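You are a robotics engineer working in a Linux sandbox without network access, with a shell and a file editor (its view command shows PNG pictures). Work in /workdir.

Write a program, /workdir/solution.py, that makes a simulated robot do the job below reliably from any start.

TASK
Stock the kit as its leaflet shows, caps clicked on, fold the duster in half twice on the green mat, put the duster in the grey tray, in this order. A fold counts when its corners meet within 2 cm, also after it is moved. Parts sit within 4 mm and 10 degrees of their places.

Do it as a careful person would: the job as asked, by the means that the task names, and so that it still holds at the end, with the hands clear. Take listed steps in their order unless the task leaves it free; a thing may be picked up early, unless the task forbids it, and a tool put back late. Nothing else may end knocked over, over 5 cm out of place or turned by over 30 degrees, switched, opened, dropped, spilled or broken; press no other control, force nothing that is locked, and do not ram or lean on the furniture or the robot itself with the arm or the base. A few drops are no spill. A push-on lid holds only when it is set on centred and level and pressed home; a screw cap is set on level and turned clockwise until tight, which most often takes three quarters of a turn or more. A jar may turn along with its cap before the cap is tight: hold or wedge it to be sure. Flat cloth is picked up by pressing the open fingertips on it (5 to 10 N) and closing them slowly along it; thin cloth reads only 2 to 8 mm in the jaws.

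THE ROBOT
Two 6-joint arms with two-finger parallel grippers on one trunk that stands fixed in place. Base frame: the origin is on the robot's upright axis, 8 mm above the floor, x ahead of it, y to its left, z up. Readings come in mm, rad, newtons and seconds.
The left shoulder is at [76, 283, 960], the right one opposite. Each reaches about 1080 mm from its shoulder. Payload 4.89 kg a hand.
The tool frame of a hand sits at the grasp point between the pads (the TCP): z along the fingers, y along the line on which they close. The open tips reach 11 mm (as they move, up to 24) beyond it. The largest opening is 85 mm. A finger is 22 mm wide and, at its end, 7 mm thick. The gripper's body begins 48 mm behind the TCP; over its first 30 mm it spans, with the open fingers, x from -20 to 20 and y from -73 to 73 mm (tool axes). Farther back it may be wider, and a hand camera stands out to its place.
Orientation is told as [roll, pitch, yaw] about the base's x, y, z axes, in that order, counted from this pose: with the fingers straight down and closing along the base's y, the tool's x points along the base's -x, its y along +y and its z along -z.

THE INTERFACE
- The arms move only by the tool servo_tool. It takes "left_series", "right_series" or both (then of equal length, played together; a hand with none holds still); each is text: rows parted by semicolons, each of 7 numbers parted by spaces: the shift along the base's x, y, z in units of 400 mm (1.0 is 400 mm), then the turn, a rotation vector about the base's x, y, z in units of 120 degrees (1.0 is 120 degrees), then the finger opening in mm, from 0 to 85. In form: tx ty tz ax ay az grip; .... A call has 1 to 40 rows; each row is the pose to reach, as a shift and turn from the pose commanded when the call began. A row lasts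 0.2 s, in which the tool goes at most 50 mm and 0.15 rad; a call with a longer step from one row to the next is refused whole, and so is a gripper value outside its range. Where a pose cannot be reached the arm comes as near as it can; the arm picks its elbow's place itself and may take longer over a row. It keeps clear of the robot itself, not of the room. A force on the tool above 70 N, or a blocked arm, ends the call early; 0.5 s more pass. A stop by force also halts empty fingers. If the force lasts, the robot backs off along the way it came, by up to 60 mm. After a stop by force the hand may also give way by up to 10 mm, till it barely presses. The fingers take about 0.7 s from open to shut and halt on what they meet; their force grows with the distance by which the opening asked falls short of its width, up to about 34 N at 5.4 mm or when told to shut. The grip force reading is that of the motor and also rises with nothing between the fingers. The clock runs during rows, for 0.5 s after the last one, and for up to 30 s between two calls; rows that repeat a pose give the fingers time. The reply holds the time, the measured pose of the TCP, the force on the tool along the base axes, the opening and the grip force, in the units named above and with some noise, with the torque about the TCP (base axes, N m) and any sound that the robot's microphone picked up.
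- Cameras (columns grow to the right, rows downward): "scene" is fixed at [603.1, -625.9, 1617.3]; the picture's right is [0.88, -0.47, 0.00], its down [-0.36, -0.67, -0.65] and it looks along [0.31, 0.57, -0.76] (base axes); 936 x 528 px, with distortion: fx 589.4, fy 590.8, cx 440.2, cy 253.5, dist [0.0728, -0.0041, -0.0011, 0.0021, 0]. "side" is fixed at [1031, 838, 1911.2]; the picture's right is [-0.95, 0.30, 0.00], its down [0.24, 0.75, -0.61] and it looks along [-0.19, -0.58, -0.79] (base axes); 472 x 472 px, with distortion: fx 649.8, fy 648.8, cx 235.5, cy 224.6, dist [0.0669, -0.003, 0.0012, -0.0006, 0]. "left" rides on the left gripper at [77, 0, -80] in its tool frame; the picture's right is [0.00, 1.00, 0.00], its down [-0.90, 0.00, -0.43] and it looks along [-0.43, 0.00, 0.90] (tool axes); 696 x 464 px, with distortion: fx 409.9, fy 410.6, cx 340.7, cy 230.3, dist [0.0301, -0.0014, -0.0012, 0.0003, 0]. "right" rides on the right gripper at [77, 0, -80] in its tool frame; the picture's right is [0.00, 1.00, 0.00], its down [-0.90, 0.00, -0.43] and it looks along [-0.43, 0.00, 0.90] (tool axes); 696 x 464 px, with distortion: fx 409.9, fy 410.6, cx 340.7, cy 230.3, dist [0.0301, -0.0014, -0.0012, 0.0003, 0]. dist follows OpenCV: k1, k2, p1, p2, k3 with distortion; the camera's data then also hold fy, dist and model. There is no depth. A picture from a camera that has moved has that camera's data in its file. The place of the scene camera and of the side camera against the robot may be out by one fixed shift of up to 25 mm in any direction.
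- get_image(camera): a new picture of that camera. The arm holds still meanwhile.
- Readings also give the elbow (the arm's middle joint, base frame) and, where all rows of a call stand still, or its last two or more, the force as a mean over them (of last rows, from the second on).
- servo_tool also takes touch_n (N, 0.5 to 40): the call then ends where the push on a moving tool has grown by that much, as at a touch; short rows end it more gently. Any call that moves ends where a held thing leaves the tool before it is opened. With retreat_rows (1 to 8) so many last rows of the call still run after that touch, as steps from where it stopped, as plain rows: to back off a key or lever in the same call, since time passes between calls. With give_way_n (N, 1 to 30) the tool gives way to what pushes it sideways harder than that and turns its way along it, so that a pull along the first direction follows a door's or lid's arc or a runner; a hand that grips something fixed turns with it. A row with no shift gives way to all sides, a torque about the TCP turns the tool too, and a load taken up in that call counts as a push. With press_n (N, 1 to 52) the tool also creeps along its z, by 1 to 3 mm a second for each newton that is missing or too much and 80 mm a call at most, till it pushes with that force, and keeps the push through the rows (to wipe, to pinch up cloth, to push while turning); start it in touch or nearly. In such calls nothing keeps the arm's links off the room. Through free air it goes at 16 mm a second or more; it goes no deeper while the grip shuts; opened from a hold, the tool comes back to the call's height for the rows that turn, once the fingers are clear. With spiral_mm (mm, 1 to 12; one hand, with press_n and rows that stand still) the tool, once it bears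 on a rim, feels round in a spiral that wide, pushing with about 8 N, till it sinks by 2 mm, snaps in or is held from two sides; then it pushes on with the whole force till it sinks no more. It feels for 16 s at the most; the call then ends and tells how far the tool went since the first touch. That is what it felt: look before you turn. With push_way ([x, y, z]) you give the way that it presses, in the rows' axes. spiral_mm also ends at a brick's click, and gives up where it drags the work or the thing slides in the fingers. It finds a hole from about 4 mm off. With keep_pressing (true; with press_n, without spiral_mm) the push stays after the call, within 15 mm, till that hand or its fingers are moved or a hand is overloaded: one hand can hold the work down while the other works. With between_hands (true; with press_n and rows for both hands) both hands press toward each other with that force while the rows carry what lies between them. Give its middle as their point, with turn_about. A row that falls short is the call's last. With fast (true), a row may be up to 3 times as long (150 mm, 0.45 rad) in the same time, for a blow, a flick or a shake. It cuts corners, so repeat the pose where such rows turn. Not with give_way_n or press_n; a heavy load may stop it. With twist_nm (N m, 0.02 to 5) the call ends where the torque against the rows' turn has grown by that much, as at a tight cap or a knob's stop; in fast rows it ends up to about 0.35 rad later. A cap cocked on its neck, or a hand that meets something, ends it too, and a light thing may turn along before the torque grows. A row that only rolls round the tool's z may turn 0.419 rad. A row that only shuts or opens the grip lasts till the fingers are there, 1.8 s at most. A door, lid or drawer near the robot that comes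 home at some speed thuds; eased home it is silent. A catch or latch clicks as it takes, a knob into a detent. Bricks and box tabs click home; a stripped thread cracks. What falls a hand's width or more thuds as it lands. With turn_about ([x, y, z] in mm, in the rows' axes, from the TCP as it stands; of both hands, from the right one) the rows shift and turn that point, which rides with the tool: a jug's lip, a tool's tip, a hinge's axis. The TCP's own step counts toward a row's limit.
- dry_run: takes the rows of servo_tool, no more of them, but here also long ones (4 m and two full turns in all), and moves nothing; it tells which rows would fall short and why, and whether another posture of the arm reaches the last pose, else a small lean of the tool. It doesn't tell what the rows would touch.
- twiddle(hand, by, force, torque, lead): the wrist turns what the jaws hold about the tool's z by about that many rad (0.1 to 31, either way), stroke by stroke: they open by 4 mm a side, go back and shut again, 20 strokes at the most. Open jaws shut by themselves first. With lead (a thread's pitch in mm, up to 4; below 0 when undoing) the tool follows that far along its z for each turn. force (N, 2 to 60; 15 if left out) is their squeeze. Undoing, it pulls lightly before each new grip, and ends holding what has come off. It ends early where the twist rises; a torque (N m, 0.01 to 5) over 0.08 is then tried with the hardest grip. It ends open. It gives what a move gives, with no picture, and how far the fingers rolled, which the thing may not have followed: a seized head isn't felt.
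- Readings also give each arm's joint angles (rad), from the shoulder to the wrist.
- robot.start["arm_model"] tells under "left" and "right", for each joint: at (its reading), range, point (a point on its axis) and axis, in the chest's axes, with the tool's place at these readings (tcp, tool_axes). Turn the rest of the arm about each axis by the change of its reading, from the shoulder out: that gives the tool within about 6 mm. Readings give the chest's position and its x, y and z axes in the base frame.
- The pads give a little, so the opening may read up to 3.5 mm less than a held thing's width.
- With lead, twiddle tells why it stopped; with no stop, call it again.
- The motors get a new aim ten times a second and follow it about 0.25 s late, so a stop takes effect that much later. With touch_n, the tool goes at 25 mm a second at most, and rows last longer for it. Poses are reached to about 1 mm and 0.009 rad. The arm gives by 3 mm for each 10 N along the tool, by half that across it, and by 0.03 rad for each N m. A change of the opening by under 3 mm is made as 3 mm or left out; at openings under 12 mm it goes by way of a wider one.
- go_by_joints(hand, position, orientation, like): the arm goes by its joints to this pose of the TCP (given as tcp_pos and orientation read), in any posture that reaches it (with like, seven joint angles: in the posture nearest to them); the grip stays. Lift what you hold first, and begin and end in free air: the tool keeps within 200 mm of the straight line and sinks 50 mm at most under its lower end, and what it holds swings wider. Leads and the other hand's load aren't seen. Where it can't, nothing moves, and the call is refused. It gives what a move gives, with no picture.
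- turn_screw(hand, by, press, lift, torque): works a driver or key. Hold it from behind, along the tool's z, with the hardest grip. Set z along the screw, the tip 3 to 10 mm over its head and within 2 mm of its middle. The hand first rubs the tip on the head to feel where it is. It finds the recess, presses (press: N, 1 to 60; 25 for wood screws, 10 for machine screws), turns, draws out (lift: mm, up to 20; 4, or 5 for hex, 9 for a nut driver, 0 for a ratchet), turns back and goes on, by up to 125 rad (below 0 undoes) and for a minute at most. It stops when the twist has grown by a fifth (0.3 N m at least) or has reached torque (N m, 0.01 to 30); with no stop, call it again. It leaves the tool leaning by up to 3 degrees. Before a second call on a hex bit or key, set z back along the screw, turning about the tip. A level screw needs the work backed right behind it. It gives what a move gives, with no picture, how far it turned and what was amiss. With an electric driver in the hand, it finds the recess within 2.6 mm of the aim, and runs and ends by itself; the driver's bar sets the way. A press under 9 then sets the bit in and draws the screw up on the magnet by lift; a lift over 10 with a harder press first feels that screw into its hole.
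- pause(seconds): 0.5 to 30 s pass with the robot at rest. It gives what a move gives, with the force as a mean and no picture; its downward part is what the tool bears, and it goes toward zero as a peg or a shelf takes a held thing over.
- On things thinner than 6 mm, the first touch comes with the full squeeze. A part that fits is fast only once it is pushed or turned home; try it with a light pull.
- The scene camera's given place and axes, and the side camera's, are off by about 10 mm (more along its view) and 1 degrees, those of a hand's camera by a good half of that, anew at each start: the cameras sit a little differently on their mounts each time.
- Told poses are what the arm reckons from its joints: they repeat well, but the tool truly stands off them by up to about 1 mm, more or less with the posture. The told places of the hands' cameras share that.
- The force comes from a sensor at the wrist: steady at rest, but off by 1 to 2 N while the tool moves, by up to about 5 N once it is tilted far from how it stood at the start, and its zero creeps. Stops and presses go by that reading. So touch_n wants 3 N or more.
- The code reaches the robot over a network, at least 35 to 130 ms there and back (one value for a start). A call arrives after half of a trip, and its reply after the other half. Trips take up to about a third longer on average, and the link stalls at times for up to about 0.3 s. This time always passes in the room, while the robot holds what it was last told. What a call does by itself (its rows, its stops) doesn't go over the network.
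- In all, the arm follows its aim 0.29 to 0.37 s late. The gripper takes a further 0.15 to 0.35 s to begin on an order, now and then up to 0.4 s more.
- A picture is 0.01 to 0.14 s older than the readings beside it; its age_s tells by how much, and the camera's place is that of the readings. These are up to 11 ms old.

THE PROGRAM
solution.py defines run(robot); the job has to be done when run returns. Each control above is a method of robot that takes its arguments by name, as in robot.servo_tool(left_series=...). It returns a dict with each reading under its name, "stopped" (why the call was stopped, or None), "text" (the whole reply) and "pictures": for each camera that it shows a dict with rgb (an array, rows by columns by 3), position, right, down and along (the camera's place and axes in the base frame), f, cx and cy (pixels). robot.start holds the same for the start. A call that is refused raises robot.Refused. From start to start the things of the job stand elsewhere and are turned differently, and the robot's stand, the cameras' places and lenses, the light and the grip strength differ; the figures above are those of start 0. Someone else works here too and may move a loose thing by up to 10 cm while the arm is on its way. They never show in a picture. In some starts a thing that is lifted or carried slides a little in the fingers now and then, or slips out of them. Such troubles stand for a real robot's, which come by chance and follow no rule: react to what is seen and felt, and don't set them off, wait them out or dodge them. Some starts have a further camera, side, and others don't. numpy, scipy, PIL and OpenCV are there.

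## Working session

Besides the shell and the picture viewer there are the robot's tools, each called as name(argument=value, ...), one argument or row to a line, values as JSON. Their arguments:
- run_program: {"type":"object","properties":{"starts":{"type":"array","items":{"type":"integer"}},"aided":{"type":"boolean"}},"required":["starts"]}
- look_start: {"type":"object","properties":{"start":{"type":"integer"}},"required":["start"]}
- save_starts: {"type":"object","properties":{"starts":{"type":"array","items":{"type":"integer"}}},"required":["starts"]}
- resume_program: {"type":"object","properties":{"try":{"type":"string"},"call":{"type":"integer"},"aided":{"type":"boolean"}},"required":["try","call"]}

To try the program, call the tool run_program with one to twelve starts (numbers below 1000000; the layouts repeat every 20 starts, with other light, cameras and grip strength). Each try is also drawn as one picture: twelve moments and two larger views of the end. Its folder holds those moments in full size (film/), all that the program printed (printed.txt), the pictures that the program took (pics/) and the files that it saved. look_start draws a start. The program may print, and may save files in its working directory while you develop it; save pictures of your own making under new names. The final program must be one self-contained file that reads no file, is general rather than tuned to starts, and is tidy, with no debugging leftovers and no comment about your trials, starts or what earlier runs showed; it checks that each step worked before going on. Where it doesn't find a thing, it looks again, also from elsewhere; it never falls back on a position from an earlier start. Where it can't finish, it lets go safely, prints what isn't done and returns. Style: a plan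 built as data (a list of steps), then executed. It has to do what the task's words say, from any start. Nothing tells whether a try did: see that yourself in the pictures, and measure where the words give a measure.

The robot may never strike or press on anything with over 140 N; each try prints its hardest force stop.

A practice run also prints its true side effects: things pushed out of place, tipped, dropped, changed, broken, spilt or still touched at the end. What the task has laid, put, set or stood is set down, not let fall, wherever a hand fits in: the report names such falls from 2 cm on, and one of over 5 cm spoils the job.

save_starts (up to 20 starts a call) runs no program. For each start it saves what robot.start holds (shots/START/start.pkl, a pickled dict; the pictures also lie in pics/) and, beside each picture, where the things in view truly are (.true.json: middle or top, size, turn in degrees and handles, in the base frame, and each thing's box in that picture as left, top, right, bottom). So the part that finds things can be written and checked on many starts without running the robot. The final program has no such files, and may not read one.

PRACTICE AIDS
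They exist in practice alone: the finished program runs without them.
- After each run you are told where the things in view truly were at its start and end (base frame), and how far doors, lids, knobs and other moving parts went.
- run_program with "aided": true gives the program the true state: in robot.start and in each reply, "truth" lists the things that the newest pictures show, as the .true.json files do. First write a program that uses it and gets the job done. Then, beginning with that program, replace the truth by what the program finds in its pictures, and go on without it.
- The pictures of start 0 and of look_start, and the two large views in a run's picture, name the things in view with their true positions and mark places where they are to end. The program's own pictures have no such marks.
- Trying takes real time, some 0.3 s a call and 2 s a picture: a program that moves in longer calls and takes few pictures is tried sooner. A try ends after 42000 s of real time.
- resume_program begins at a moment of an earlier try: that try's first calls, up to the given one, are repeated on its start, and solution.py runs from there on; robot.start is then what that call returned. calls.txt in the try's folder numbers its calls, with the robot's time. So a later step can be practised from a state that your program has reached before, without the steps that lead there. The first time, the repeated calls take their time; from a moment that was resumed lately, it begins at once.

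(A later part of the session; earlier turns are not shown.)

```bash
cd /workdir && cat src/50_plan* && cat src/60_bench*
```

```text
# ------------------------------------------------------------------------ obstacles and grasps

# Ways to close in on a part: the play between it and the open fingers, how far off their middle
# it lies, and how far their closing line slants.
APPROACHES = [(12, 0, 0), (6, 0, 0), (6, -3, 0), (6, 3, 0),
              (6, 0, -0.13), (6, 0, 0.13), (6, 0, -0.24), (6, 0, 0.24)]
LEAVE_PLAY = 4


def hand_points(opening):
    """Points all over the hand and its camera, in the tool's frame."""
    housings = [((-56, -30), (-18, 18), (-122, -85)), ((62, 102), (-22, 22), (-120, -82)),
                ((38, 62), (-10, 10), (-130, -108))]
    points = [lathe([(-height, 38) for height in range(104, 243, 12)], 24)]
    for index, box in enumerate(finger_boxes(opening) + housings):
        spacing = 4 if index < 4 else 9
        grid = lattice(*(np.linspace(a, b, 2 + int(abs(b - a) / spacing)) for a, b in box))
        points.append(grid[((grid == grid.min(0)) | (grid == grid.max(0))).any(1)])
    return np.vstack(points)


WRIST_SHELL = lathe([(-62, 0), (-57, 25), (-44, 44), (-25, 57), (0, 62)], 16)


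def arm_points(hand, pose, local):
    """The hand's points at a pose, with the undersides of the wrist joints."""
    points = pose(local) - 8 * Z * (local[:, 2:] < -30)
    return np.vstack([points, *(joint + WRIST_SHELL for joint in wrist(hand, pose)[0])])


def disc(radius):
    return cv2.getStructuringElement(cv2.MORPH_ELLIPSE, (2 * radius + 1,) * 2)


def opened(mask, radius):
    """The mask without its pieces narrower than a disc."""
    return cv2.morphologyEx(mask.astype(np.uint8), cv2.MORPH_OPEN, disc(radius)) > 0


class Relief:
    """Heights over the table, in cells of 1 mm laid out along the kit's axes."""
    XS, YS = np.arange(-300, 520), np.arange(-300, 620)

    def __init__(self, frame, heights=None):
        self.frame = frame
        flat = np.zeros((len(self.XS), len(self.YS)), np.uint8)
        self.heights = flat if heights is None else heights

    def cells(self, points):
        cells = (self.frame.inverse(points)[:, :2] - [self.XS[0], self.YS[0]]).round()
        return np.clip(cells, 0, np.subtract(self.heights.shape, 1)).astype(np.int32)

    def footprint(self, points):
        hull = cv2.convexHull(np.ascontiguousarray(self.cells(points)[:, ::-1]))
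        return cv2.fillConvexPoly(np.zeros_like(self.heights), hull, 1)

    def add(self, points):
        height = np.uint8(np.clip(points[:, 2].max() - self.frame.p[2], 0, 255))
        self.heights = np.maximum(self.heights, self.footprint(points) * height)

    def widened(self, margin):
        return Relief(self.frame, cv2.dilate(self.heights, disc(margin)))

    def depth(self, points):
        """How deep the deepest of the points lies; below zero where all are clear."""
        return np.max(self.heights[tuple(self.cells(points).T)] + self.frame.p[2] - points[:, 2])


def known_relief(kit, parts):
    """The kit and the given parts."""
    relief = Relief(kit)
    for box in (((118, 182), (-120, 120), [ROW[2]]), ((-118, -109), (-120, 120), [27]),
                ((109, 118), (-120, 120), [27]), ((-118, 118), (112, 120), [27]),
                ((-118, 118), (-120, -112), [27])):
        relief.add(kit(lattice(*box)))
    for part in parts:
        profile = part.kind.body + part.kind.head
        for piece in zip(profile) if part.upright else [profile]:
            relief.add(part.pose(lathe(piece)))
    return relief


def clutter_relief(shots, kit, parts):
    """Other things, from where no picture shows bare table: low, large, or the leaning leaflet."""
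    relief = Relief(kit)
    ground = kit(lattice(relief.XS[::2], relief.YS[::2], [0])).reshape(len(relief.XS) // 2, -1, 3)

    def views(*colours):
        return np.array([shot.at(sum(map(shot.mask, colours)), ground) for shot in shots])

    bare = views("table", "green", "pink")
    covered = np.isfinite(bare).any(0) & ~np.any([opened(view > 0.5, 1) for view in bare], 0)
    covered &= np.cumsum(np.any([opened(view > 0.9, 4) for view in bare], 0), 0) > 0
    for own in (kit(lattice([-125, 205], [-128, 126], [0])), *(part.solid() for part in parts)):
        covered &= relief.footprint(own)[::2, ::2] == 0
    low = opened(covered, 4)
    large = opened(~opened(~low, 8), 20)
    paper = large & (np.cumsum(large & opened((views("white") > 0.5).any(0), 3), 0) > 0)
    heights = np.maximum(low * 32, np.where(paper, 4 * np.cumsum(large, 0), 110 * large))
    heights = np.pad(np.minimum(heights, 255)[1:-1, 1:-1], 1).astype(np.uint8)
    relief = Relief(kit, heights.repeat(2, 0).repeat(2, 1))
    held = [part.pose.p for part in parts if part.kind.sunk and part.upright
            and floor_at(kit, part.pose.p) == kit.p[2]]
    if len(held) > 1:
        block = lattice([-26, 26], [-23, 23], [24]) @ turn(Z * bearing(held[0] - held[-1])).T
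        relief.add(np.vstack([foot + block for foot in held]))
    return relief


class Room:
    """What the left arm has to keep clear of."""

    def __init__(self, kit, parts, clutter):
        known = known_relief(kit, parts)
        self.layers = [(known.widened(margin), price)
                       for margin, price in ((0, np.inf), (2, 6), (4, 4), (8, 3), (15, 1))]
        self.layers += [(clutter.widened(margin), price) for margin, price in ((2, 15), (15, 3))]

    def price(self, pose, local):
        points = arm_points("left", pose, local)
        return sum(price for relief, price in self.layers if relief.depth(points) > 0)

    def lift_needed(self, points):
        return max(relief.depth(points) for relief, _ in self.layers) + 15


@dataclass
class Grasp:
    """A part's pose in the tool's frame, and the tool's poses where it takes and leaves it."""
    price: float = np.inf
    opening: float = OPEN
    hold: Pose = None
    take: Pose = None
    leave: Pose = None


def tool_axes(axis, pitched, slant=0):
    """The tool's axes that close across a part, held at that pitch, and point down enough."""
    if abs(axis[2]) > 0.95:
        closing = unit(np.cross(axis, toward(np.radians(np.arange(0, 360, 6)))))
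    else:
        closing = unit(np.cross(axis, [Z, -Z])) @ turn(axis * slant)
    axes = np.stack([np.cross(closing, axis), closing, 0 * closing + axis], -1) @ pitched.T
    return axes[axes[:, 2, 2] < -0.5]


def hold_pose(kind, pitched, ups, higher):
    """Where a part sits in the fingers, so that their tips clear what it rests on at both ends."""
    tip, axis = tip_reach(2 * kind.radius), pitched[:, 2]
    corners = lattice([-11, 11], [-kind.radius - 10, kind.radius + 10], [tip])
    centre, along = Z * (tip - 10), kind.barrel / 2
    for up in sorted(ups, key=lambda up: abs(up @ axis)):
        above = np.max((centre - corners) @ up)
        if abs(up @ axis) < 0.95:
            centre = centre - up * (X + Z) * max(0, above - kind.radius + 1.5)
        else:
            along = kind.keep_free + higher + above if up @ axis > 0 else kind.length - 1.5 - above
    return Pose(centre - axis * along, pitched)


def cheapest(room, axes, foot, hold, local, bound):
    """Of the tool poses with those axes that have the part at foot, the best one and its price."""
    poses = Pose(foot - axes @ hold.p, axes)
    _, stretch, roll = wrist("left", poses)
    stretch = np.maximum(stretch, wrist("left", poses + Z * 70)[1] - 8)
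    prices = 6 * np.arccos(np.minimum(-axes[:, 2, 2], 1)) ** 2 + 0.5 * np.abs(roll)
    prices += np.maximum(stretch - 770, 0) / 35
    cramped = wrist("left", poses + -75 * poses.axis)[1] < MIN_STRETCH
    prices[cramped | (stretch > MAX_STRETCH) | (np.abs(roll) > MAX_ROLL)] = np.inf
    best = np.inf, None
    for index in np.argsort(prices):
        if prices[index] >= min(best[0], bound):
            break
        pose = Pose(poses.p[index], axes[index])
        price = prices[index] + room.price(pose, local)
        best = (price, pose) if price < best[0] else best
    return best


def plan_grasp(room, part, goal, room_at_goal):
    """The grasp with the most room and least lean that brings a part to the goal."""
    best, width = Grasp(), 2 * part.kind.radius
    narrow = hand_points(width + LEAVE_PLAY)
    heights = (0, 5, 10) if part.kind.head else (0, 3)
    for higher, (play, aside, slant) in product(heights, APPROACHES):
        surcharge = (higher + 12 - play) / 3 + 2 * abs(aside) + 100 * abs(slant)
        wide = hand_points(width + play)
        for pitch in sorted(np.radians(np.arange(-180, 180, 5)), key=abs):
            pitched, bound = turn(Y * (np.pi - pitch)), best.price - surcharge
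            takes, leaves = tool_axes(part.pose.axis, pitched, slant), tool_axes(goal.axis, pitched)
            if bound < 0 or not (len(takes) and len(leaves)):
                continue
            hold = hold_pose(part.kind, pitched, [takes[0, 2], leaves[0, 2]], higher)
            first, take = cheapest(room, takes, part.pose.p, hold + Y * aside, wide, bound)
            if first < bound:
                second, leave = cheapest(room_at_goal, leaves, goal.p, hold, narrow, bound - first)
                if first + second < bound:
                    best = Grasp(first + second + surcharge, width + play, hold, take, leave)
    return best


# ---------------------------------------------------------------------------------- stocking

STOCK = {WHITE: 1, TEAL: 1, TUBE: 1, SOFT: 1, BRASS: 1, PEN: 1, CAP: 3, PEN_CAP: 1}
CAP_SEAT = {CAP: 68, PEN_CAP: 78}
SURVEY_VIEWS = [(200, 100, 0.35, -0.5), (200, 330, 0.35, 0.5), (20, 330, 0.35, 1.0),
                (-150, 300, 0.25, 0.6), (-150, 100, 0.3, -0.6), (20, 120, 0.35, -0.8)]
FURTHER_VIEWS = [(-100, -150, 0.4, -0.5), (180, -150, 0.5, 0.0)]
# How the kit may have moved since the last look: along its x and y, and turned (mrad).
CLOSE_SHIFTS = lattice(np.arange(-15, 16, 1.5), np.arange(-15, 16, 1.5), [-3, 3])
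NEAR_SHIFTS = lattice(np.arange(-15, 16, 1.5), np.arange(-15, 16, 1.5), np.arange(-45, 46, 15))
FAR_SHIFTS = lattice(np.arange(-120, 121, 4), np.arange(-120, 121, 4), np.arange(-400, 401, 50))
REGRASP_PRICE = 4
FAIR_FIT = 0.33


def bore_shade(shot, cap):
    """How bright the middle of a cap's foot is against its rim; NaN where that is not in view."""
    middle, rim = cap.pose(lathe([(0, 1), (0, 3)])), cap.pose(lathe([(0, cap.kind.radius - 2)]))
    facing = unit(cap.pose.p - shot.pose.p) @ cap.pose.axis
    if facing > 0.3 and shot.at(shot.mask(cap.kind.colour), rim).mean() > 0.7:
        brightness = shot.rgb.max(2)
        return np.median(shot.at(brightness, middle)) / np.median(shot.at(brightness, rim))
    return np.nan


def head_contrast(shot, part):
    """How much the place of a lying part's head stands out from what is beside it."""
    spine = part.pose(Z * np.linspace(part.kind.body[-1][0] + 3, part.kind.length - 3, 8)[:, None])
    beside = 11 * unit(np.cross(part.pose.axis, part.middle - shot.pose.p))
    left, middle, right = (shot.at(shot.rgb, spine + side * beside) for side in (-1, 0, 1))
    return np.nansum(np.minimum(norm(middle - left, axis=1), norm(middle - right, axis=1)))


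class Bench:
    """The kit and its parts as last seen, and the left hand's work on them."""

    def __init__(self, rig):
        self.rig = rig
        self.kit = self.clutter = self.held = self.taken_at = None
        self.loose, self.stacks = [], [[] for _ in SOCKET_Y]

    def locate(self):
        """Finds the kit and calibrates both hands' cameras on its empty sockets."""
        self.rig.park("right")
        kit = search_kit(self.rig)
        self.rig.park("left")
        calibrate(self.rig, "right", kit)
        self.rig.park("right")
        self.kit = calibrate(self.rig, "left", kit)
        self.clutter = Relief(self.kit)

    def seat(self, kind, index):
        foot = [ROW[0], SOCKET_Y[index], SOCKET_FLOOR + CAP_SEAT.get(kind, 0)]
        return Part(kind, Pose(self.kit(foot), self.kit.R))

    def fitted(self, but=None):
        return [self.seat(kind, index) for index, stack in enumerate(self.stacks) if index != but
                for kind in stack]

    def room(self, but_part=None, but_socket=None):
        parts = [part for part in self.loose if part is not but_part] + self.fitted(but_socket)
        return Room(self.kit, parts, self.clutter)

    def lift_needed(self, room, pose):
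        local = hand_points(self.rig.opening["left"])
        local = np.vstack([local, self.held.solid()]) if self.held else local
        return room.lift_needed(arm_points("left", pose, local))

    def travel(self, goal):
        """Rises as far as the way calls for, crosses over and comes down to the goal."""
        now, room = self.rig.pose("left"), self.room()
        level = max(pose.p[2] + self.lift_needed(room, pose)
                    for pose in trace({"left": [now, goal]}, 15)["left"])
        above = [pose + Z * (level - pose.p[2]) for pose in (now, goal) if level > pose.p[2] + 1]
        self.rig.go("left", *(in_range("left", pose) for pose in above), goal, step=35)

    def look_from(self, pose):
        self.travel(in_range("left", pose + Z * max(self.lift_needed(self.room(), pose), 0)))
        shot = self.rig.look("left")
        if self.held:
            shot.hidden |= shot.cover(self.rig.pose("left")(self.held.solid()))
        return shot

    def look_at(self, target, distance, tilt, side=0.0):
        return self.look_from(self.rig.view_pose("left", target, distance, tilt, side, side))

    def survey(self):
        """Finds the loose parts and what else stands about; looks farther if some are missing."""
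        self.rig.opening["left"] = OPEN
        wanted, shots = Counter(STOCK) - Counter(part.kind for part in self.fitted()), []
        for views, rightmost in ((SURVEY_VIEWS, -150), (FURTHER_VIEWS, -290)):
            shots += [self.look_at(self.kit([x, y, 20]), 380, *view) for x, y, *view in views]
            for shot, part in product(shots, self.fitted()):
                shot.hidden |= shot.cover(part.solid())
            area = self.kit(lattice(np.arange(-220, 400, 2), np.arange(rightmost, 470, 2), [0]))
            self.loose = [part for kind, count in wanted.items()
                          for part in spot_parts(shots, self.kit, kind, count, area)]
            self.clutter = clutter_relief(shots, self.kit, self.loose)
            if len(self.loose) == wanted.total():
                break

    def track_kit(self, shot, shifts, index=None):
        """Follows the kit by what its sockets show, one above all; gives how well each fits."""
        row = self.kit + self.kit.R @ ROW
        tops = [self.seat(stack[-1], slot) if stack else Part(SOCKETS[slot], row + row.R @ Y * y)
                for slot, (stack, y) in enumerate(zip(self.stacks, SOCKET_Y))]
        depths = [max(row.p[2] - top.pose.p[2], 0) for top in tops]
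        bodies = [row.inverse(top.body(sunk)) for top, sunk in zip(tops, depths)]
        spins, scores = turn(Z * shifts[:, 2:] / 1000), 0
        for top, sunk in zip(tops, depths):
            feet = row(spins @ row.inverse(top.pose.p) + shifts * LEVEL)
            scores += likeness([shot], top.kind, feet, Z, sunk)

        def row_at(numbers):
            return row.nudged(np.r_[numbers * LEVEL, numbers * Z])

        rough = shifts[scores.argmax()]
        images = [body_images([shot], Part(top.kind, row_at(rough) @ row.inverse @ top.pose))[0]
                  for top in tops]
        numbers, seen = fit_outlines(
            lambda numbers: [shot.project(row_at(numbers)(body)) for body in bodies], images,
            np.ptp(shifts, 0) / 4, (6, 3, 2), rough, [1 + 2 * (slot == index) for slot in range(6)])
        if (np.median(seen) if index is None else seen[index]) > FAIR_FIT:
            self.kit = row_at(numbers) @ row.inverse @ self.kit
        return seen

    def check_socket(self, index, axes):
        """Tells whether a socket looks as it should from close by, the tool having those axes."""
        top = self.kit(ROW + Y * SOCKET_Y[index] + Z * 35 * bool(self.stacks[index]))
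        poses = [Pose(top - axes @ [10, aside, 115], axes) for aside in (-40, 40)]
        return any(self.track_kit(self.look_from(pose), CLOSE_SHIFTS, index)[index] > FAIR_FIT
                   for pose in sorted(poses, key=lambda pose: wrist("left", pose)[1]))

    def review(self):
        """Finds the kit afresh, also where it was moved; gives how well each socket fits."""
        for distance, shifts in ((270, NEAR_SHIFTS), (380, FAR_SHIFTS)):
            seen = self.track_kit(self.look_at(self.kit(ROW), distance, 0.5), shifts)
            if np.median(seen) > FAIR_FIT:
                return seen
        raise Setback("the kit is not to be seen")

    def orient(self, part):
        """The part, with its foot at the end where a close look shows it."""
        if part.kind.head and part.upright:
            return part
        if part.kind.head:
            shot = self.look_at(part.middle, 230, 0.2)
            ends = [sharpen([shot], end)[0] for end in (part, part.reversed())]
            return max(ends, key=lambda end: head_contrast(shot, end))
        outward = turn(-Z * bearing(part.middle - SHOULDER["left"]))
        ends = sorted([part, part.reversed()], key=lambda end: (Z - X) @ outward @ end.pose.axis)
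        for tilt, end in product((0.25, 0.45) if part.upright else (0.7, 0.45), ends):
            side = 0 if part.upright else bearing(outward @ end.pose.axis)
            shot = self.look_at(end.pose.p, 200, tilt, side)
            end = sharpen([shot], end)[0]
            if np.isfinite(shade := bore_shade(shot, end)):
                return end if shade < 0.73 else sharpen([shot], end.reversed())[0]
        raise Setback(f"the {part.kind.name} is not where it was")

    def holding(self):
        return self.held and -4 < self.rig.width("left") - 2 * self.held.kind.radius < 2.5

    def take(self, part, grasp):
        """Looks once more from close by, closes on the part and checks that it is in the jaws."""
        rig, name = self.rig, part.kind.name
        if not grasp.hold:
            raise Setback(f"there is no way to grasp the {name}")
        rig.opening["left"] = grasp.opening
        self.travel(grasp.take + -75 * grasp.take.axis)
        seen, fit = sharpen([rig.look("left")], part)
        if fit < FAIR_FIT:
            raise Setback(f"the {name} is not where it was")
        take = seen.pose @ part.pose.inverse @ grasp.take
        if not rig.follow({"left": [take + -60 * take.axis, take]}, touch_n=6):
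            rig.settle("left", 0 * Z, take.p)
        elif norm(rig.pose("left").p - take.p) > 3:
            raise Setback(f"the hand met something on its way to the {name}")
        rig.grip("left", 2 * part.kind.radius - 7)
        self.taken_at = rig.pose("left")
        self.held = Part(part.kind, self.taken_at.inverse @ take @ grasp.hold)
        self.held.pose += -Y * self.held.middle
        if not self.holding():
            raise Setback(f"the {name} is not in the jaws")
        self.loose.remove(part)
        rig.go("left", self.taken_at + Z * 25, step=10)

    def check_hold(self, axes):
        """Sees how the part sits in the fingers; gives the tool's axes that have it upright."""
        shot, hand = self.rig.look("left"), self.rig.pose("left")
        part = Part(self.held.kind, hand @ self.held.pose)
        part, fit = refine([shot], part, 0, HELD, (12, 6, 3, 2))
        if fit > FAIR_FIT:
            self.held.pose = hand.inverse @ part.pose
        return turn(swing(axes @ self.held.pose.axis, Z)) @ axes

    def lower(self, axes, foot, depth):
        """Lines the held part up depth above its place and lets it down till it touches."""
        rig, point = self.rig, self.held.pose.p
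        entry = Pose(foot - axes @ point + Z * (depth + 5), axes)
        self.travel(entry + Z * 18)
        if not rig.follow({"left": [entry]}, touch_n=4):
            rig.settle("left", point, entry(point))
            if not rig.shift("left", -Z * (depth + 12), touch_n=4):
                raise Setback(f"the {self.held.kind.name} found nothing to rest on")
        if not self.holding():
            raise Setback(f"the {self.held.kind.name} has slipped out")

    def height_over(self, place):
        return self.rig.pose("left")(self.held.pose.p)[2] - place[2]

    def release(self):
        self.rig.relax("left")
        self.rig.grip("left", max(2 * self.held.kind.radius, self.rig.width("left")) + LEAVE_PLAY)
        self.held = None
        self.rig.shift("left", -55 * self.rig.pose("left").axis, step=20)

    def route(self, part, index):
        """The grasp for a part, and where to lay it in the tray if it is better taken twice."""
        room, goal = self.room(part), (self.seat(part.kind, index).pose, self.room(part, index))
        grasp, stage = plan_grasp(room, part, *goal), None
        best = grasp.price - REGRASP_PRICE
        for axis in toward(np.arange(8) * np.pi / 4) if best > 8 and not part.upright else []:
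            foot = self.kit([-30, 0, TRAY_FLOOR + part.kind.radius]) - axis * part.kind.length / 2
            laid = Part(part.kind, Pose(foot, turn(swing(Z, axis))))
            first = plan_grasp(room, part, laid.pose, room)
            if (price := first.price + plan_grasp(room, laid, *goal).price) < best:
                best, grasp, stage = price, first, laid
        return grasp, stage

    def fetch(self, kind, index):
        """Takes a part so that it can go to its seat; gives the tool's axes there."""
        for _ in range(3):
            if kind not in (part.kind for part in self.loose):
                self.survey()
            number = next((n for n, part in enumerate(self.loose) if part.kind is kind), None)
            if number is None:
                raise Setback(f"no {kind.name} is to be seen")
            part = self.loose[number] = self.orient(self.loose[number])
            grasp, stage = self.route(part, index)
            self.take(part, grasp)
            if not stage:
                return grasp.leave.R
            self.lower(grasp.leave.R, stage.pose.p, 2)
            self.release()
            self.loose.insert(0, stage)
        raise Setback(f"the {kind.name} cannot be turned upright")

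    def insert(self, kind, index, depth, snug):
        """Brings a part to its seat, which is that deep, and works it down to within snug of it."""
        rig, axes = self.rig, self.fetch(kind, index)
        for _ in range(3):
            if not self.check_socket(index, axes):
                self.review()
                continue
            foot = self.seat(kind, index).pose.p
            rig.clicked = False
            self.lower(axes, foot, depth)
            if self.height_over(foot) > 4:
                rig.shift("left", -Z * (depth + 6), step=4, touch_n=10)
            for spiral in (7, 9):
                if self.height_over(foot) > snug and not rig.clicked:
                    rig.press("left", 8, spiral_mm=spiral)
            if self.height_over(foot) <= snug or rig.clicked:
                self.release()
                self.stacks[index].append(kind)
                return self.confirm(index, axes)
            if abs(depth - self.height_over(foot)) < 8:
                self.held.pose += self.held.pose.axis * (depth - 1 - self.height_over(foot))
            rig.shift("left", 25 * Z)
            axes = self.check_hold(axes) if kind.head else axes
        raise Setback(f"the {kind.name} does not go into its place")

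    def confirm(self, index, axes):
        """Makes sure that the part last put in a socket is there."""
        if not self.check_socket(index, axes) and self.review()[index] < FAIR_FIT:
            raise Setback(f"the {self.stacks[index].pop().name} is not in its place")

    def press_home(self, index):
        """Presses on a cap with the shut fingertips, harder each time, till it clicks."""
        rig, cap = self.rig, self.seat(self.stacks[index][-1], index)
        above = cap.pose(Z * (cap.kind.length + 15))
        axes = turn(Z * bearing(above - SHOULDER["left"])) @ DOWN
        axes = within_reach("left", Pose(above + Z * tip_reach(0), axes), above).R
        tip = axes @ [np.clip(-100 * axes[2, 0], -6.5, 6.5), 0, tip_reach(0) - 4.5] - 4.5 * Z
        rig.opening["left"] = 0
        self.travel(Pose(above - tip, axes))
        rig.settle("left", tip @ axes, above)
        for force in (24, 40):
            if not rig.clicked:
                rest = (rig.pose("left").p + tip - above)[2] + 35
                rig.shift("left", -Z * rest, step=3, touch_n=force)
        if not rig.clicked:
            rig.press("left", 50)
        rig.shift("left", 30 * Z, step=8)
        self.confirm(index, axes)

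    def stand(self, kind, index):
        """Stands a part in its socket."""
        if kind not in self.stacks[index]:
            self.insert(kind, index, ROW[2] - SOCKET_FLOOR, 14)

    def cap(self, kind, index):
        """Sets a cap on the part in a socket and clicks it on."""
        if kind not in self.stacks[index]:
            self.insert(kind, index, self.stacks[index][0].length - CAP_SEAT[kind], 6.5)
        for _ in range(2):
            if not self.rig.clicked:
                self.press_home(index)
        if not self.rig.clicked:
            raise Setback(f"the {kind.name} has not clicked")

    def let_go(self):
        """Puts back what the hand still holds and draws the hand clear."""
        if self.holding():
            with suppress(Setback):
                self.lower(self.taken_at.R, self.taken_at(self.held.pose.p), self.held.kind.sunk)
        if self.held:
            self.release()
        else:
            self.rig.shift("left", -40 * self.rig.pose("left").axis)

    def recover(self):
        if self.kit:
            self.review()
            self.survey()
```

View /workdir/runs/078_start3011/film.png

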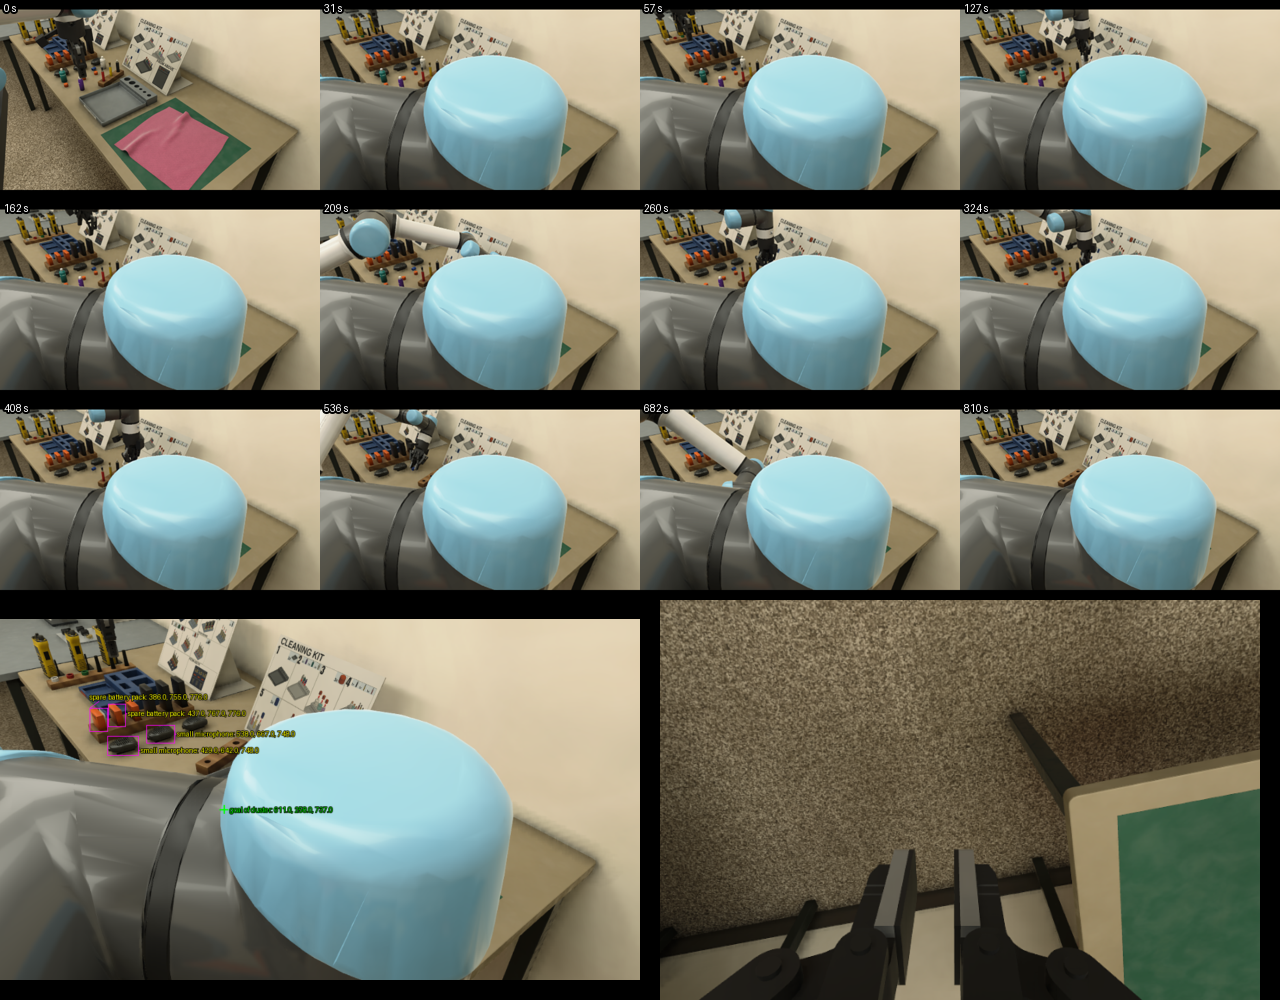

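View /workdir/runs/078_start3004/film.png

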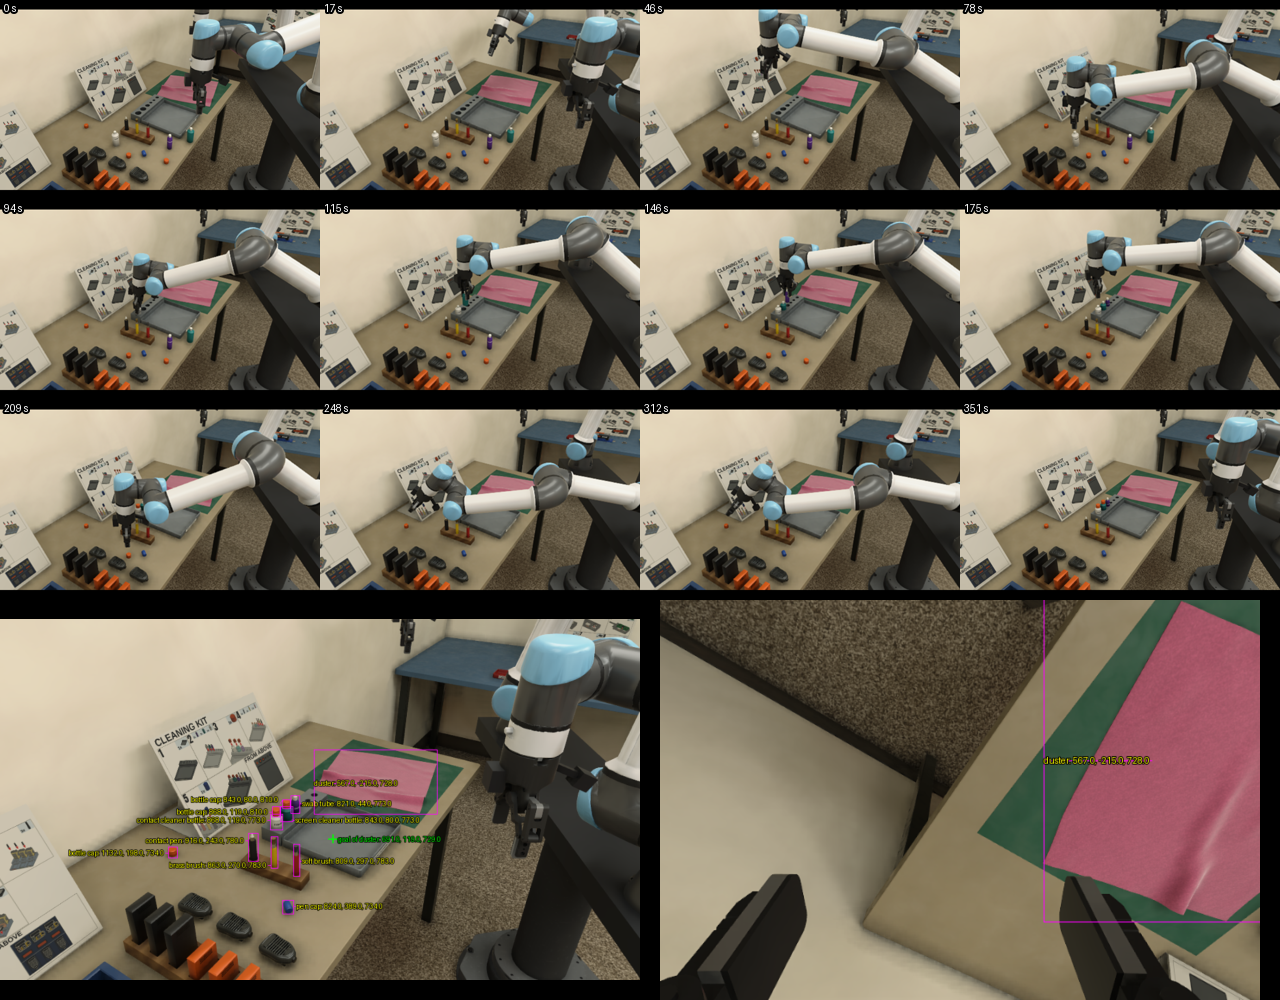

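```bash
cd /workdir && cat src/00_head* src/10_arm* src/90_run*
```

```text
"""Stocks the cleaning kit, folds the duster twice on the mat and lays it in the tray.

Lengths are in mm, angles in rad and forces in N. The kit's frame has its origin on the table
under the middle of the tray, x toward the row of sockets, y along that row and z up.
"""
from collections import Counter
from collections.abc import Callable
from contextlib import suppress
from dataclasses import dataclass
from itertools import permutations, product

import cv2
import numpy as np
from scipy.optimize import least_squares
from scipy.spatial.transform import Rotation


class Setback(Exception):
    """A step did not turn out as meant."""


# ---------------------------------------------------------------------------------- geometry

X, Y, Z = np.eye(3)
LEVEL = X + Y
DOWN = np.diag([-1.0, 1.0, -1.0])
norm = np.linalg.norm


def unit(vector):
    return vector / np.maximum(norm(vector, axis=-1, keepdims=True), 1e-9)


def turn(rotation_vector):
    return Rotation.from_rotvec(rotation_vector).as_matrix()


def turn_between(start, end):
    return Rotation.from_matrix(end @ start.T).as_rotvec()


def swing(start, end):
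    """The shortest rotation vector that takes one direction to another."""
    axis = np.cross(start, end)
    return unit(axis) * np.arctan2(norm(axis), start @ end)


def bearing(vector):
    return np.arctan2(vector[..., 1], vector[..., 0])


def toward(angle):
    return np.stack([np.cos(angle), np.sin(angle), np.zeros_like(angle)], -1)


def lattice(*ranges):
    return np.stack(np.meshgrid(*ranges, indexing="ij"), -1).reshape(-1, len(ranges)).astype(float)


def lathe(profile, sides=32):
    """Points on a body of revolution about z, from (height, radius) pairs."""
    ring = toward(np.linspace(0, 2 * np.pi, sides, endpoint=False))
    return np.vstack([ring * radius + Z * height for height, radius in profile])


@dataclass(frozen=True, eq=False)
class Pose:
    """A place p and axes R; calling it carries points from its frame into the outer one."""
    p: np.ndarray
    R: np.ndarray

    def __call__(self, points):
        return np.asarray(points, float) @ self.R.T + self.p

    def __matmul__(self, other):
        return Pose(self(other.p), self.R @ other.R)

    def __add__(self, shift):
        return Pose(self.p + shift, self.R)

    @property
    def inverse(self):
        return Pose(-self.p @ self.R, self.R.T)

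    @property
    def axis(self):
        return self.R[..., 2]

    def turned(self, rotation_vector, pivot):
        rotation = turn(rotation_vector)
        return Pose(pivot + rotation @ (self.p - pivot), rotation @ self.R)

    def nudged(self, change):
        """Shifted (mm) and turned (mrad) in its own axes."""
        return self @ Pose(change[:3], turn(change[3:] / 1000))


# -------------------------------------------------------------------------------------- arms

HANDS = ("left", "right")
SIDE = {"left": 1, "right": -1}
SHOULDER = {hand: np.array([60.0, 420.0 * SIDE[hand], 960.0]) for hand in HANDS}
MIN_STRETCH, MAX_STRETCH = 200, 806
MAX_ROLL = 2.8
OPEN = 85


def tip_reach(opening):
    """How far the fingertips stand beyond the TCP."""
    return 24.5 - 57.15 * (1 - np.sqrt(1 - (opening / 114.3 - 0.1) ** 2))


def wrist(hand, pose):
    """The three wrist joints, the arm's stretch and the last joint's roll at tool poses."""
    last = pose.p - 242 * pose.axis
    offset = (last - SHOULDER[hand]) * LEVEL
    heading = bearing(offset) + SIDE[hand] * np.arcsin(127 / np.maximum(norm(offset, axis=-1), 127))
    across = toward(heading + np.pi / 2)
    back = unit(np.cross(across, pose.axis))
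    middle = last + 100 * back
    first = middle + SIDE[hand] * 127 * across
    roll = np.arctan2(np.sum(pose.R[..., 1] * back, -1), np.sum(pose.R[..., 0] * back, -1))
    arm = first - SHOULDER[hand]
    stretch = norm(arm, axis=-1) * (np.sum(arm * toward(heading), -1) > 100)
    return np.stack([first, middle, last], -2), stretch, roll


def within_reach(hand, pose, pivot, hinge=None):
    """The pose, leant about the pivot as little as the arm's length calls for."""
    hinge = unit(np.cross(pivot - SHOULDER[hand], Z)) if hinge is None else hinge
    for lean in sorted(np.arange(-1, 1, 0.01), key=abs):
        leant = pose.turned(hinge * lean, pivot)
        if MIN_STRETCH < wrist(hand, leant)[1] < MAX_STRETCH:
            return leant
    raise Setback(f"the {hand} arm does not reach")


def attitude(hand, pose):
    """The tool's lean and yaw, the yaw counted so that the last joint stays in its range."""
    lean = swing(-Z, pose.axis)
    yaw = bearing(turn(-lean) @ -pose.R[:, 0])
    rough = bearing(pose.p - SHOULDER[hand]) + wrist(hand, pose)[2]
    return lean + Z * (yaw + 2 * np.pi * np.round((rough - yaw) / (2 * np.pi)))


def trace(paths, step):
    """Fills in each hand's list of poses with steps short enough for a row, the hands in time."""
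    knots = np.array([[[pose.p, attitude(hand, pose)] for pose in path]
                      for hand, path in paths.items()]).swapaxes(0, 1)
    track = [knots[0]]
    for here, there in zip(knots, knots[1:]):
        count = 1 + int((norm(there - here, axis=-1) / [step, 0.12]).max())
        track += list(np.linspace(here, there, count + 1)[1:])
    return {hand: [Pose(p, turn(angles * LEVEL) @ turn(angles * Z) @ DOWN) for p, angles in own]
            for hand, own in zip(paths, np.swapaxes(track, 0, 1))}


def in_range(hand, pose):
    """The pose, shifted toward or away from the shoulder as far as the arm's length calls for."""
    while wrist(hand, pose)[1] < MIN_STRETCH:
        pose += 3 * X
    while wrist(hand, pose)[1] > MAX_STRETCH + 8:
        pose += 3 * unit((SHOULDER[hand] - pose.p) * LEVEL)
    return pose


def finger_boxes(opening):
    """The fingers and their links as boxes, each a range of the tool's x, y and z."""
    tip = tip_reach(opening)
    return [((-wide, wide), (side * opening / 2, side * min(opening / 2 + thick, 73)),
             (tip - back, tip - front))
            for wide, thick, front, back in ((11, 7.5, 0, 6), (11, 13.5, 6, 40), (15, 32, 40, 55),
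                                             (18, 45, 55, 70), (20, 73, 70, 120))
            for side in (-1, 1)]


class Rig:
    """The robot, moved by absolute poses, with its newest readings."""

    def __init__(self, robot):
        self.robot = robot
        self.reply = robot.start
        self.clicked = False
        self.opening = dict.fromkeys(HANDS, OPEN)
        self.trim = {hand: np.zeros(6) for hand in HANDS}
        self.gain = {hand: np.ones(3) for hand in HANDS}
        self.mount = {hand: self.pose(hand).inverse @ Shot(robot.start["pictures"][hand]).pose
                      for hand in HANDS}

    def pose(self, hand):
        axes = Rotation.from_euler("xyz", self.reply[f"{hand}_orientation"]).as_matrix() @ DOWN
        return Pose(np.array(self.reply[f"{hand}_tcp_pos"], float), axes)

    def width(self, hand):
        return self.reply[f"{hand}_gripper_width"]

    def look(self, hand):
        self.pause(0.5)
        picture = self.robot.get_image(camera=hand)["pictures"][hand]
        shot = Shot(picture, self.trim[hand], self.gain[hand])
        for box in finger_boxes(self.width(hand))[:6]:
            shot.hidden |= shot.cover(self.pose(hand)(lattice(*box)))
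        return shot

    def pause(self, seconds):
        self.reply = self.robot.pause(seconds=seconds)

    def send(self, rows, **options):
        """Plays rows of (shift, turn, opening) for each hand; tells whether they were stopped."""
        series = {}
        for hand, steps in rows.items():
            numbers = [[*shift / 400, *spin / np.radians(120), gap] for shift, spin, gap in steps]
            lines = [" ".join(f"{number:.6f}" for number in row) for row in numbers]
            series[f"{hand}_series"] = ";".join(lines)
            self.opening[hand] = steps[-1][2]
        self.reply = self.robot.servo_tool(**series, **options)
        heard = self.reply["text"].partition("heard")[2].partition("\n")[0]
        self.clicked |= "snap" in heard or "click" in heard
        return bool(self.reply["stopped"])

    def follow(self, paths, step=45, **options):
        """Takes the hands through their lists of poses; tells whether they were stopped."""
        tracks = trace({hand: [self.pose(hand), *path] for hand, path in paths.items()}, step)
        for first in range(0, min(map(len, tracks.values())) - 1, 40):
            rows = {hand: [(pose.p - track[first].p, turn_between(track[first].R, pose.R),
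                            self.opening[hand]) for pose in track[first + 1:first + 41]]
                    for hand, track in tracks.items()}
            if self.send(rows, **options):
                return True
        return False

    def go(self, hand, *path, step=45):
        """Moves one hand through free air."""
        if self.follow({hand: path}, step) or norm(self.pose(hand).p - path[-1].p) > 25:
            raise Setback(f"the {hand} hand was held up: {self.reply['stopped']}")

    def settle(self, hand, point, place):
        """Takes up what little a point of the tool is off its place."""
        for _ in range(3):
            if norm(place - self.pose(hand)(point)) > 0.5:
                self.shift(hand, place - self.pose(hand)(point))
        if norm(place - self.pose(hand)(point)) > 3:
            raise Setback(f"the {hand} hand falls short")

    def shift(self, hand, shift, step=45, **options):
        return self.follow({hand: [self.pose(hand) + shift]}, step, **options)

    def grip(self, hand, opening, rows=1, **options):
        return self.send({hand: [(0 * Z, 0 * Z, opening)] * rows}, **options)

    def press(self, hand, force, rows=6, **options):
        self.grip(hand, self.opening[hand], rows, press_n=force, push_way=[0, 0, -1], **options)

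    def relax(self, hand):
        """Gives way as far as the arm is sprung by a push."""
        force = np.array(self.reply[f"{hand}_ft_force"])
        if norm(force) > 5:
            self.shift(hand, force * [0.13, 0.13, 0.25])

    def park(self, hand):
        """Lifts the hand and draws it back to its own side."""
        now = self.pose(hand)
        rest = SHOULDER[hand] + [400, 130 * SIDE[hand], 100]
        risen = Pose(now.p * LEVEL + Z * max(now.p[2], rest[2] - 80), now.R)
        self.go(hand, in_range(hand, risen), Pose(rest, DOWN))

    def withdraw(self):
        """Parks both hands, whichever of them is in the other's way."""
        for hand in (*HANDS, HANDS[0]):
            with suppress(Setback, self.robot.Refused):
                self.park(hand)

    def view_pose(self, hand, target, distance, tilt, side=0.0, roll=0.0):
        """The tool pose from which the camera has the target in the part clear of the fingers."""
        sight = turn(Z * (bearing(target - SHOULDER[hand]) + side)) @ turn(-Y * tilt)
        axes = sight @ np.column_stack([Y, X, -Z]) @ turn(Z * roll) @ turn(-X * 0.2)
        camera = Pose(target + distance * sight[:, 2], axes)
        return within_reach(hand, camera @ self.mount[hand].inverse, target)


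# ---------------------------------------------------------------------------------- the plan

# The parts in the leaflet's order, each with its socket, counted from the left.
LEAFLET = [(WHITE, 0), (TEAL, 1), (TUBE, 2), (CAP, 0), (CAP, 1), (CAP, 2),
           (SOFT, 3), (BRASS, 4), (PEN, 5), (PEN_CAP, 5)]
TRIES = 4


@dataclass(frozen=True)
class Step:
    """One thing to do. Its action checks its own outcome; its worker tidies up after a setback."""
    aim: str
    worker: Bench | Duster
    action: Callable
    arguments: tuple = ()


def build_plan(rig):
    bench = Bench(rig)
    duster = Duster(rig, bench)
    return [
        Step("find the kit", bench, bench.locate),
        *(Step(f"fit the {kind.name} at socket {index + 1}", bench,
               bench.cap if kind in CAP_SEAT else bench.stand, (kind, index))
          for kind, index in LEAFLET),
        Step("find the duster", duster, duster.find),
        Step("fold the duster in half", duster, duster.fold_once),
        Step("fold the duster in half again", duster, duster.fold_again),
        Step("lay the duster in the tray", duster, duster.stow),
    ]


def execute(step, troubles):
    """Tries a step, letting go and looking afresh after each setback; tells whether it worked."""
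    for attempt in range(TRIES):
        try:
            if attempt:
                step.worker.recover()
            step.action(*step.arguments)
            return True
        except troubles as trouble:
            print(f"Setback in the step '{step.aim}': {trouble}")
            with suppress(*troubles):
                step.worker.let_go()
    return False


def run(robot):
    rig, troubles = Rig(robot), (Setback, robot.Refused)
    plan = build_plan(rig)
    while plan and execute(plan[0], troubles):
        plan.pop(0)
    rig.withdraw()
    print(f"Not done: {'; '.join(step.aim for step in plan)}." if plan else "The job is done.")
```

```bash
cd /workdir && ls runs/078_start3011/pics/*.png | tail -70 | xargs -n1 basename | tr '\n' ' '; echo; grep -n -i "click\|snap" runs/078_start3011/calls.txt | head; head -5 runs/078_start3011/calls.txt; cat dev/pics.py; cat runs/078_start3004/printed.txt; ls runs/078_start3004/pics/*.png | xargs -n1 basename | tr '\n' ' '
```

```text
110_left.png 113_left.png 117_left.png 121_left.png 124_left.png 128_left.png 131_left.png 142_left.png 146_left.png 149_left.png 152_left.png 155_left.png 159_left.png 162_left.png 166_left.png 176_left.png 184_left.png 188_left.png 198_left.png 206_left.png 209_left.png 213_left.png 219_left.png 231_left.png 239_left.png 242_left.png 245_left.png 252_left.png 263_left.png 272_left.png 275_left.png 278_left.png 286_left.png 296_left.png 306_left.png 309_left.png 315_left.png 328_left.png 331_left.png 339_left.png 348_left.png 351_left.png 358_left.png 369_left.png 372_left.png 375_left.png 385_left.png 399_left.png 407_left.png 411_right.png 414_right.png 418_left.png 421_left.png 427_right.png 430_right.png 442_right.png 445_right.png 449_left.png 457_left.png 463_left.png 467_right.png 480_right.png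 483_right.png 486_right.png 490_left.png 495_left.png 502_right.png 512_right.png 515_right.png 519_right.png 
1 3.7 s servo_tool
2 7.1 s servo_tool
3 8.2 s pause
4 8.2 s get_image
5 11.0 s servo_tool
"""pics.py COLS WIDTH RUN:START:from-to ... -> /tmp/m.png of the pictures taken in those calls"""
import sys; from replay import *
ims=[];labs=[]
for job in sys.argv[3:]:
    f=Fake(rundir(job))
    for rng in job.split(':')[2].split(','):
        a,b=(list(map(int,rng.split('-')))*2)[:2]
        for n in sorted(f.ids):
            if a<=n<=b:
                for c,p in f.get(n)['pictures'].items(): ims.append(p['rgb'][...,::-1]); labs.append(f"{job.split(':')[1]}:{n} {c[0]}")
cv2.imwrite('/tmp/m.png',mont(ims,int(sys.argv[1]),int(sys.argv[2]),labs))
Setback in the step 'fit the bottle cap at socket 3': there is no way to grasp the bottle cap
Setback in the step 'fit the bottle cap at socket 3': there is no way to grasp the bottle cap
Setback in the step 'fit the bottle cap at socket 3': there is no way to grasp the bottle cap
Setback in the step 'fit the bottle cap at socket 3': there is no way to grasp the bottle cap
Not done: fit the bottle cap at socket 3; fit the red brush at socket 4; fit the yellow brush at socket 5; fit the pen at socket 6; fit the pen cap at socket 6; find the duster; fold the duster in half; fold the duster in half again; lay the duster in the tray.
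000_left.png 000_right.png 000_scene.png 000_side.png 005_left.png 011_right.png 015_right.png 018_right.png 023_left.png 027_left.png 030_left.png 034_left.png 037_left.png 041_left.png 044_left.png 048_left.png 051_left.png 055_left.png 063_left.png 073_left.png 076_left.png 086_left.png 095_left.png 099_left.png 109_left.png 122_left.png 125_left.png 129_left.png 137_left.png 151_left.png 160_left.png 163_left.png 167_left.png 177_left.png 186_left.png 196_left.png 200_left.png 204_left.png 207_left.png 211_left.png 214_left.png 217_left.png 220_left.png 223_left.png 227_left.png 231_left.png 234_left.png 237_left.png 241_left.png 244_left.png 247_left.png 250_left.png 254_left.png 258_left.png 261_left.png 264_left.png 267_left.png 271_left.png 274_left.png 277_left.png 280_left.png 
```

```bash
cd /workdir && cat > dev/mm.py <<'E'
"""mm.py COLS WIDTH dir:name,name ... -> /tmp/m.png"""
import sys, cv2, numpy as np
cols,w=int(sys.argv[1]),int(sys.argv[2]); ims=[]
for job in sys.argv[3:]:
    d,names=job.split(':')
    for n in names.split(','):
        im=cv2.imread(f'/workdir/runs/{d}/pics/{n}.png')
        h=int(w*2/3); s=min(w/im.shape[1],h/im.shape[0]); im=cv2.resize(im,None,fx=s,fy=s,interpolation=cv2.INTER_AREA)
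        c=np.zeros((h,w,3),np.uint8); c[:im.shape[0],:im.shape[1]]=im[:h,:w]
        cv2.putText(c,f'{d[-4:]} {n}',(4,16),0,0.55,(0,255,255),2); ims.append(c)
while len(ims)%cols: ims.append(ims[0]*0)
cv2.imwrite('/tmp/m.png',np.vstack([np.hstack(ims[i:i+cols]) for i in range(0,len(ims),cols)]))
E
rm -f /tmp/m.png; python3 dev/mm.py 3 560 078_start3011:385_left,399_left,407_left,515_right,519_right 078_start3004:000_scene,000_side,041_left,200_left
```

```text
(no output)
```

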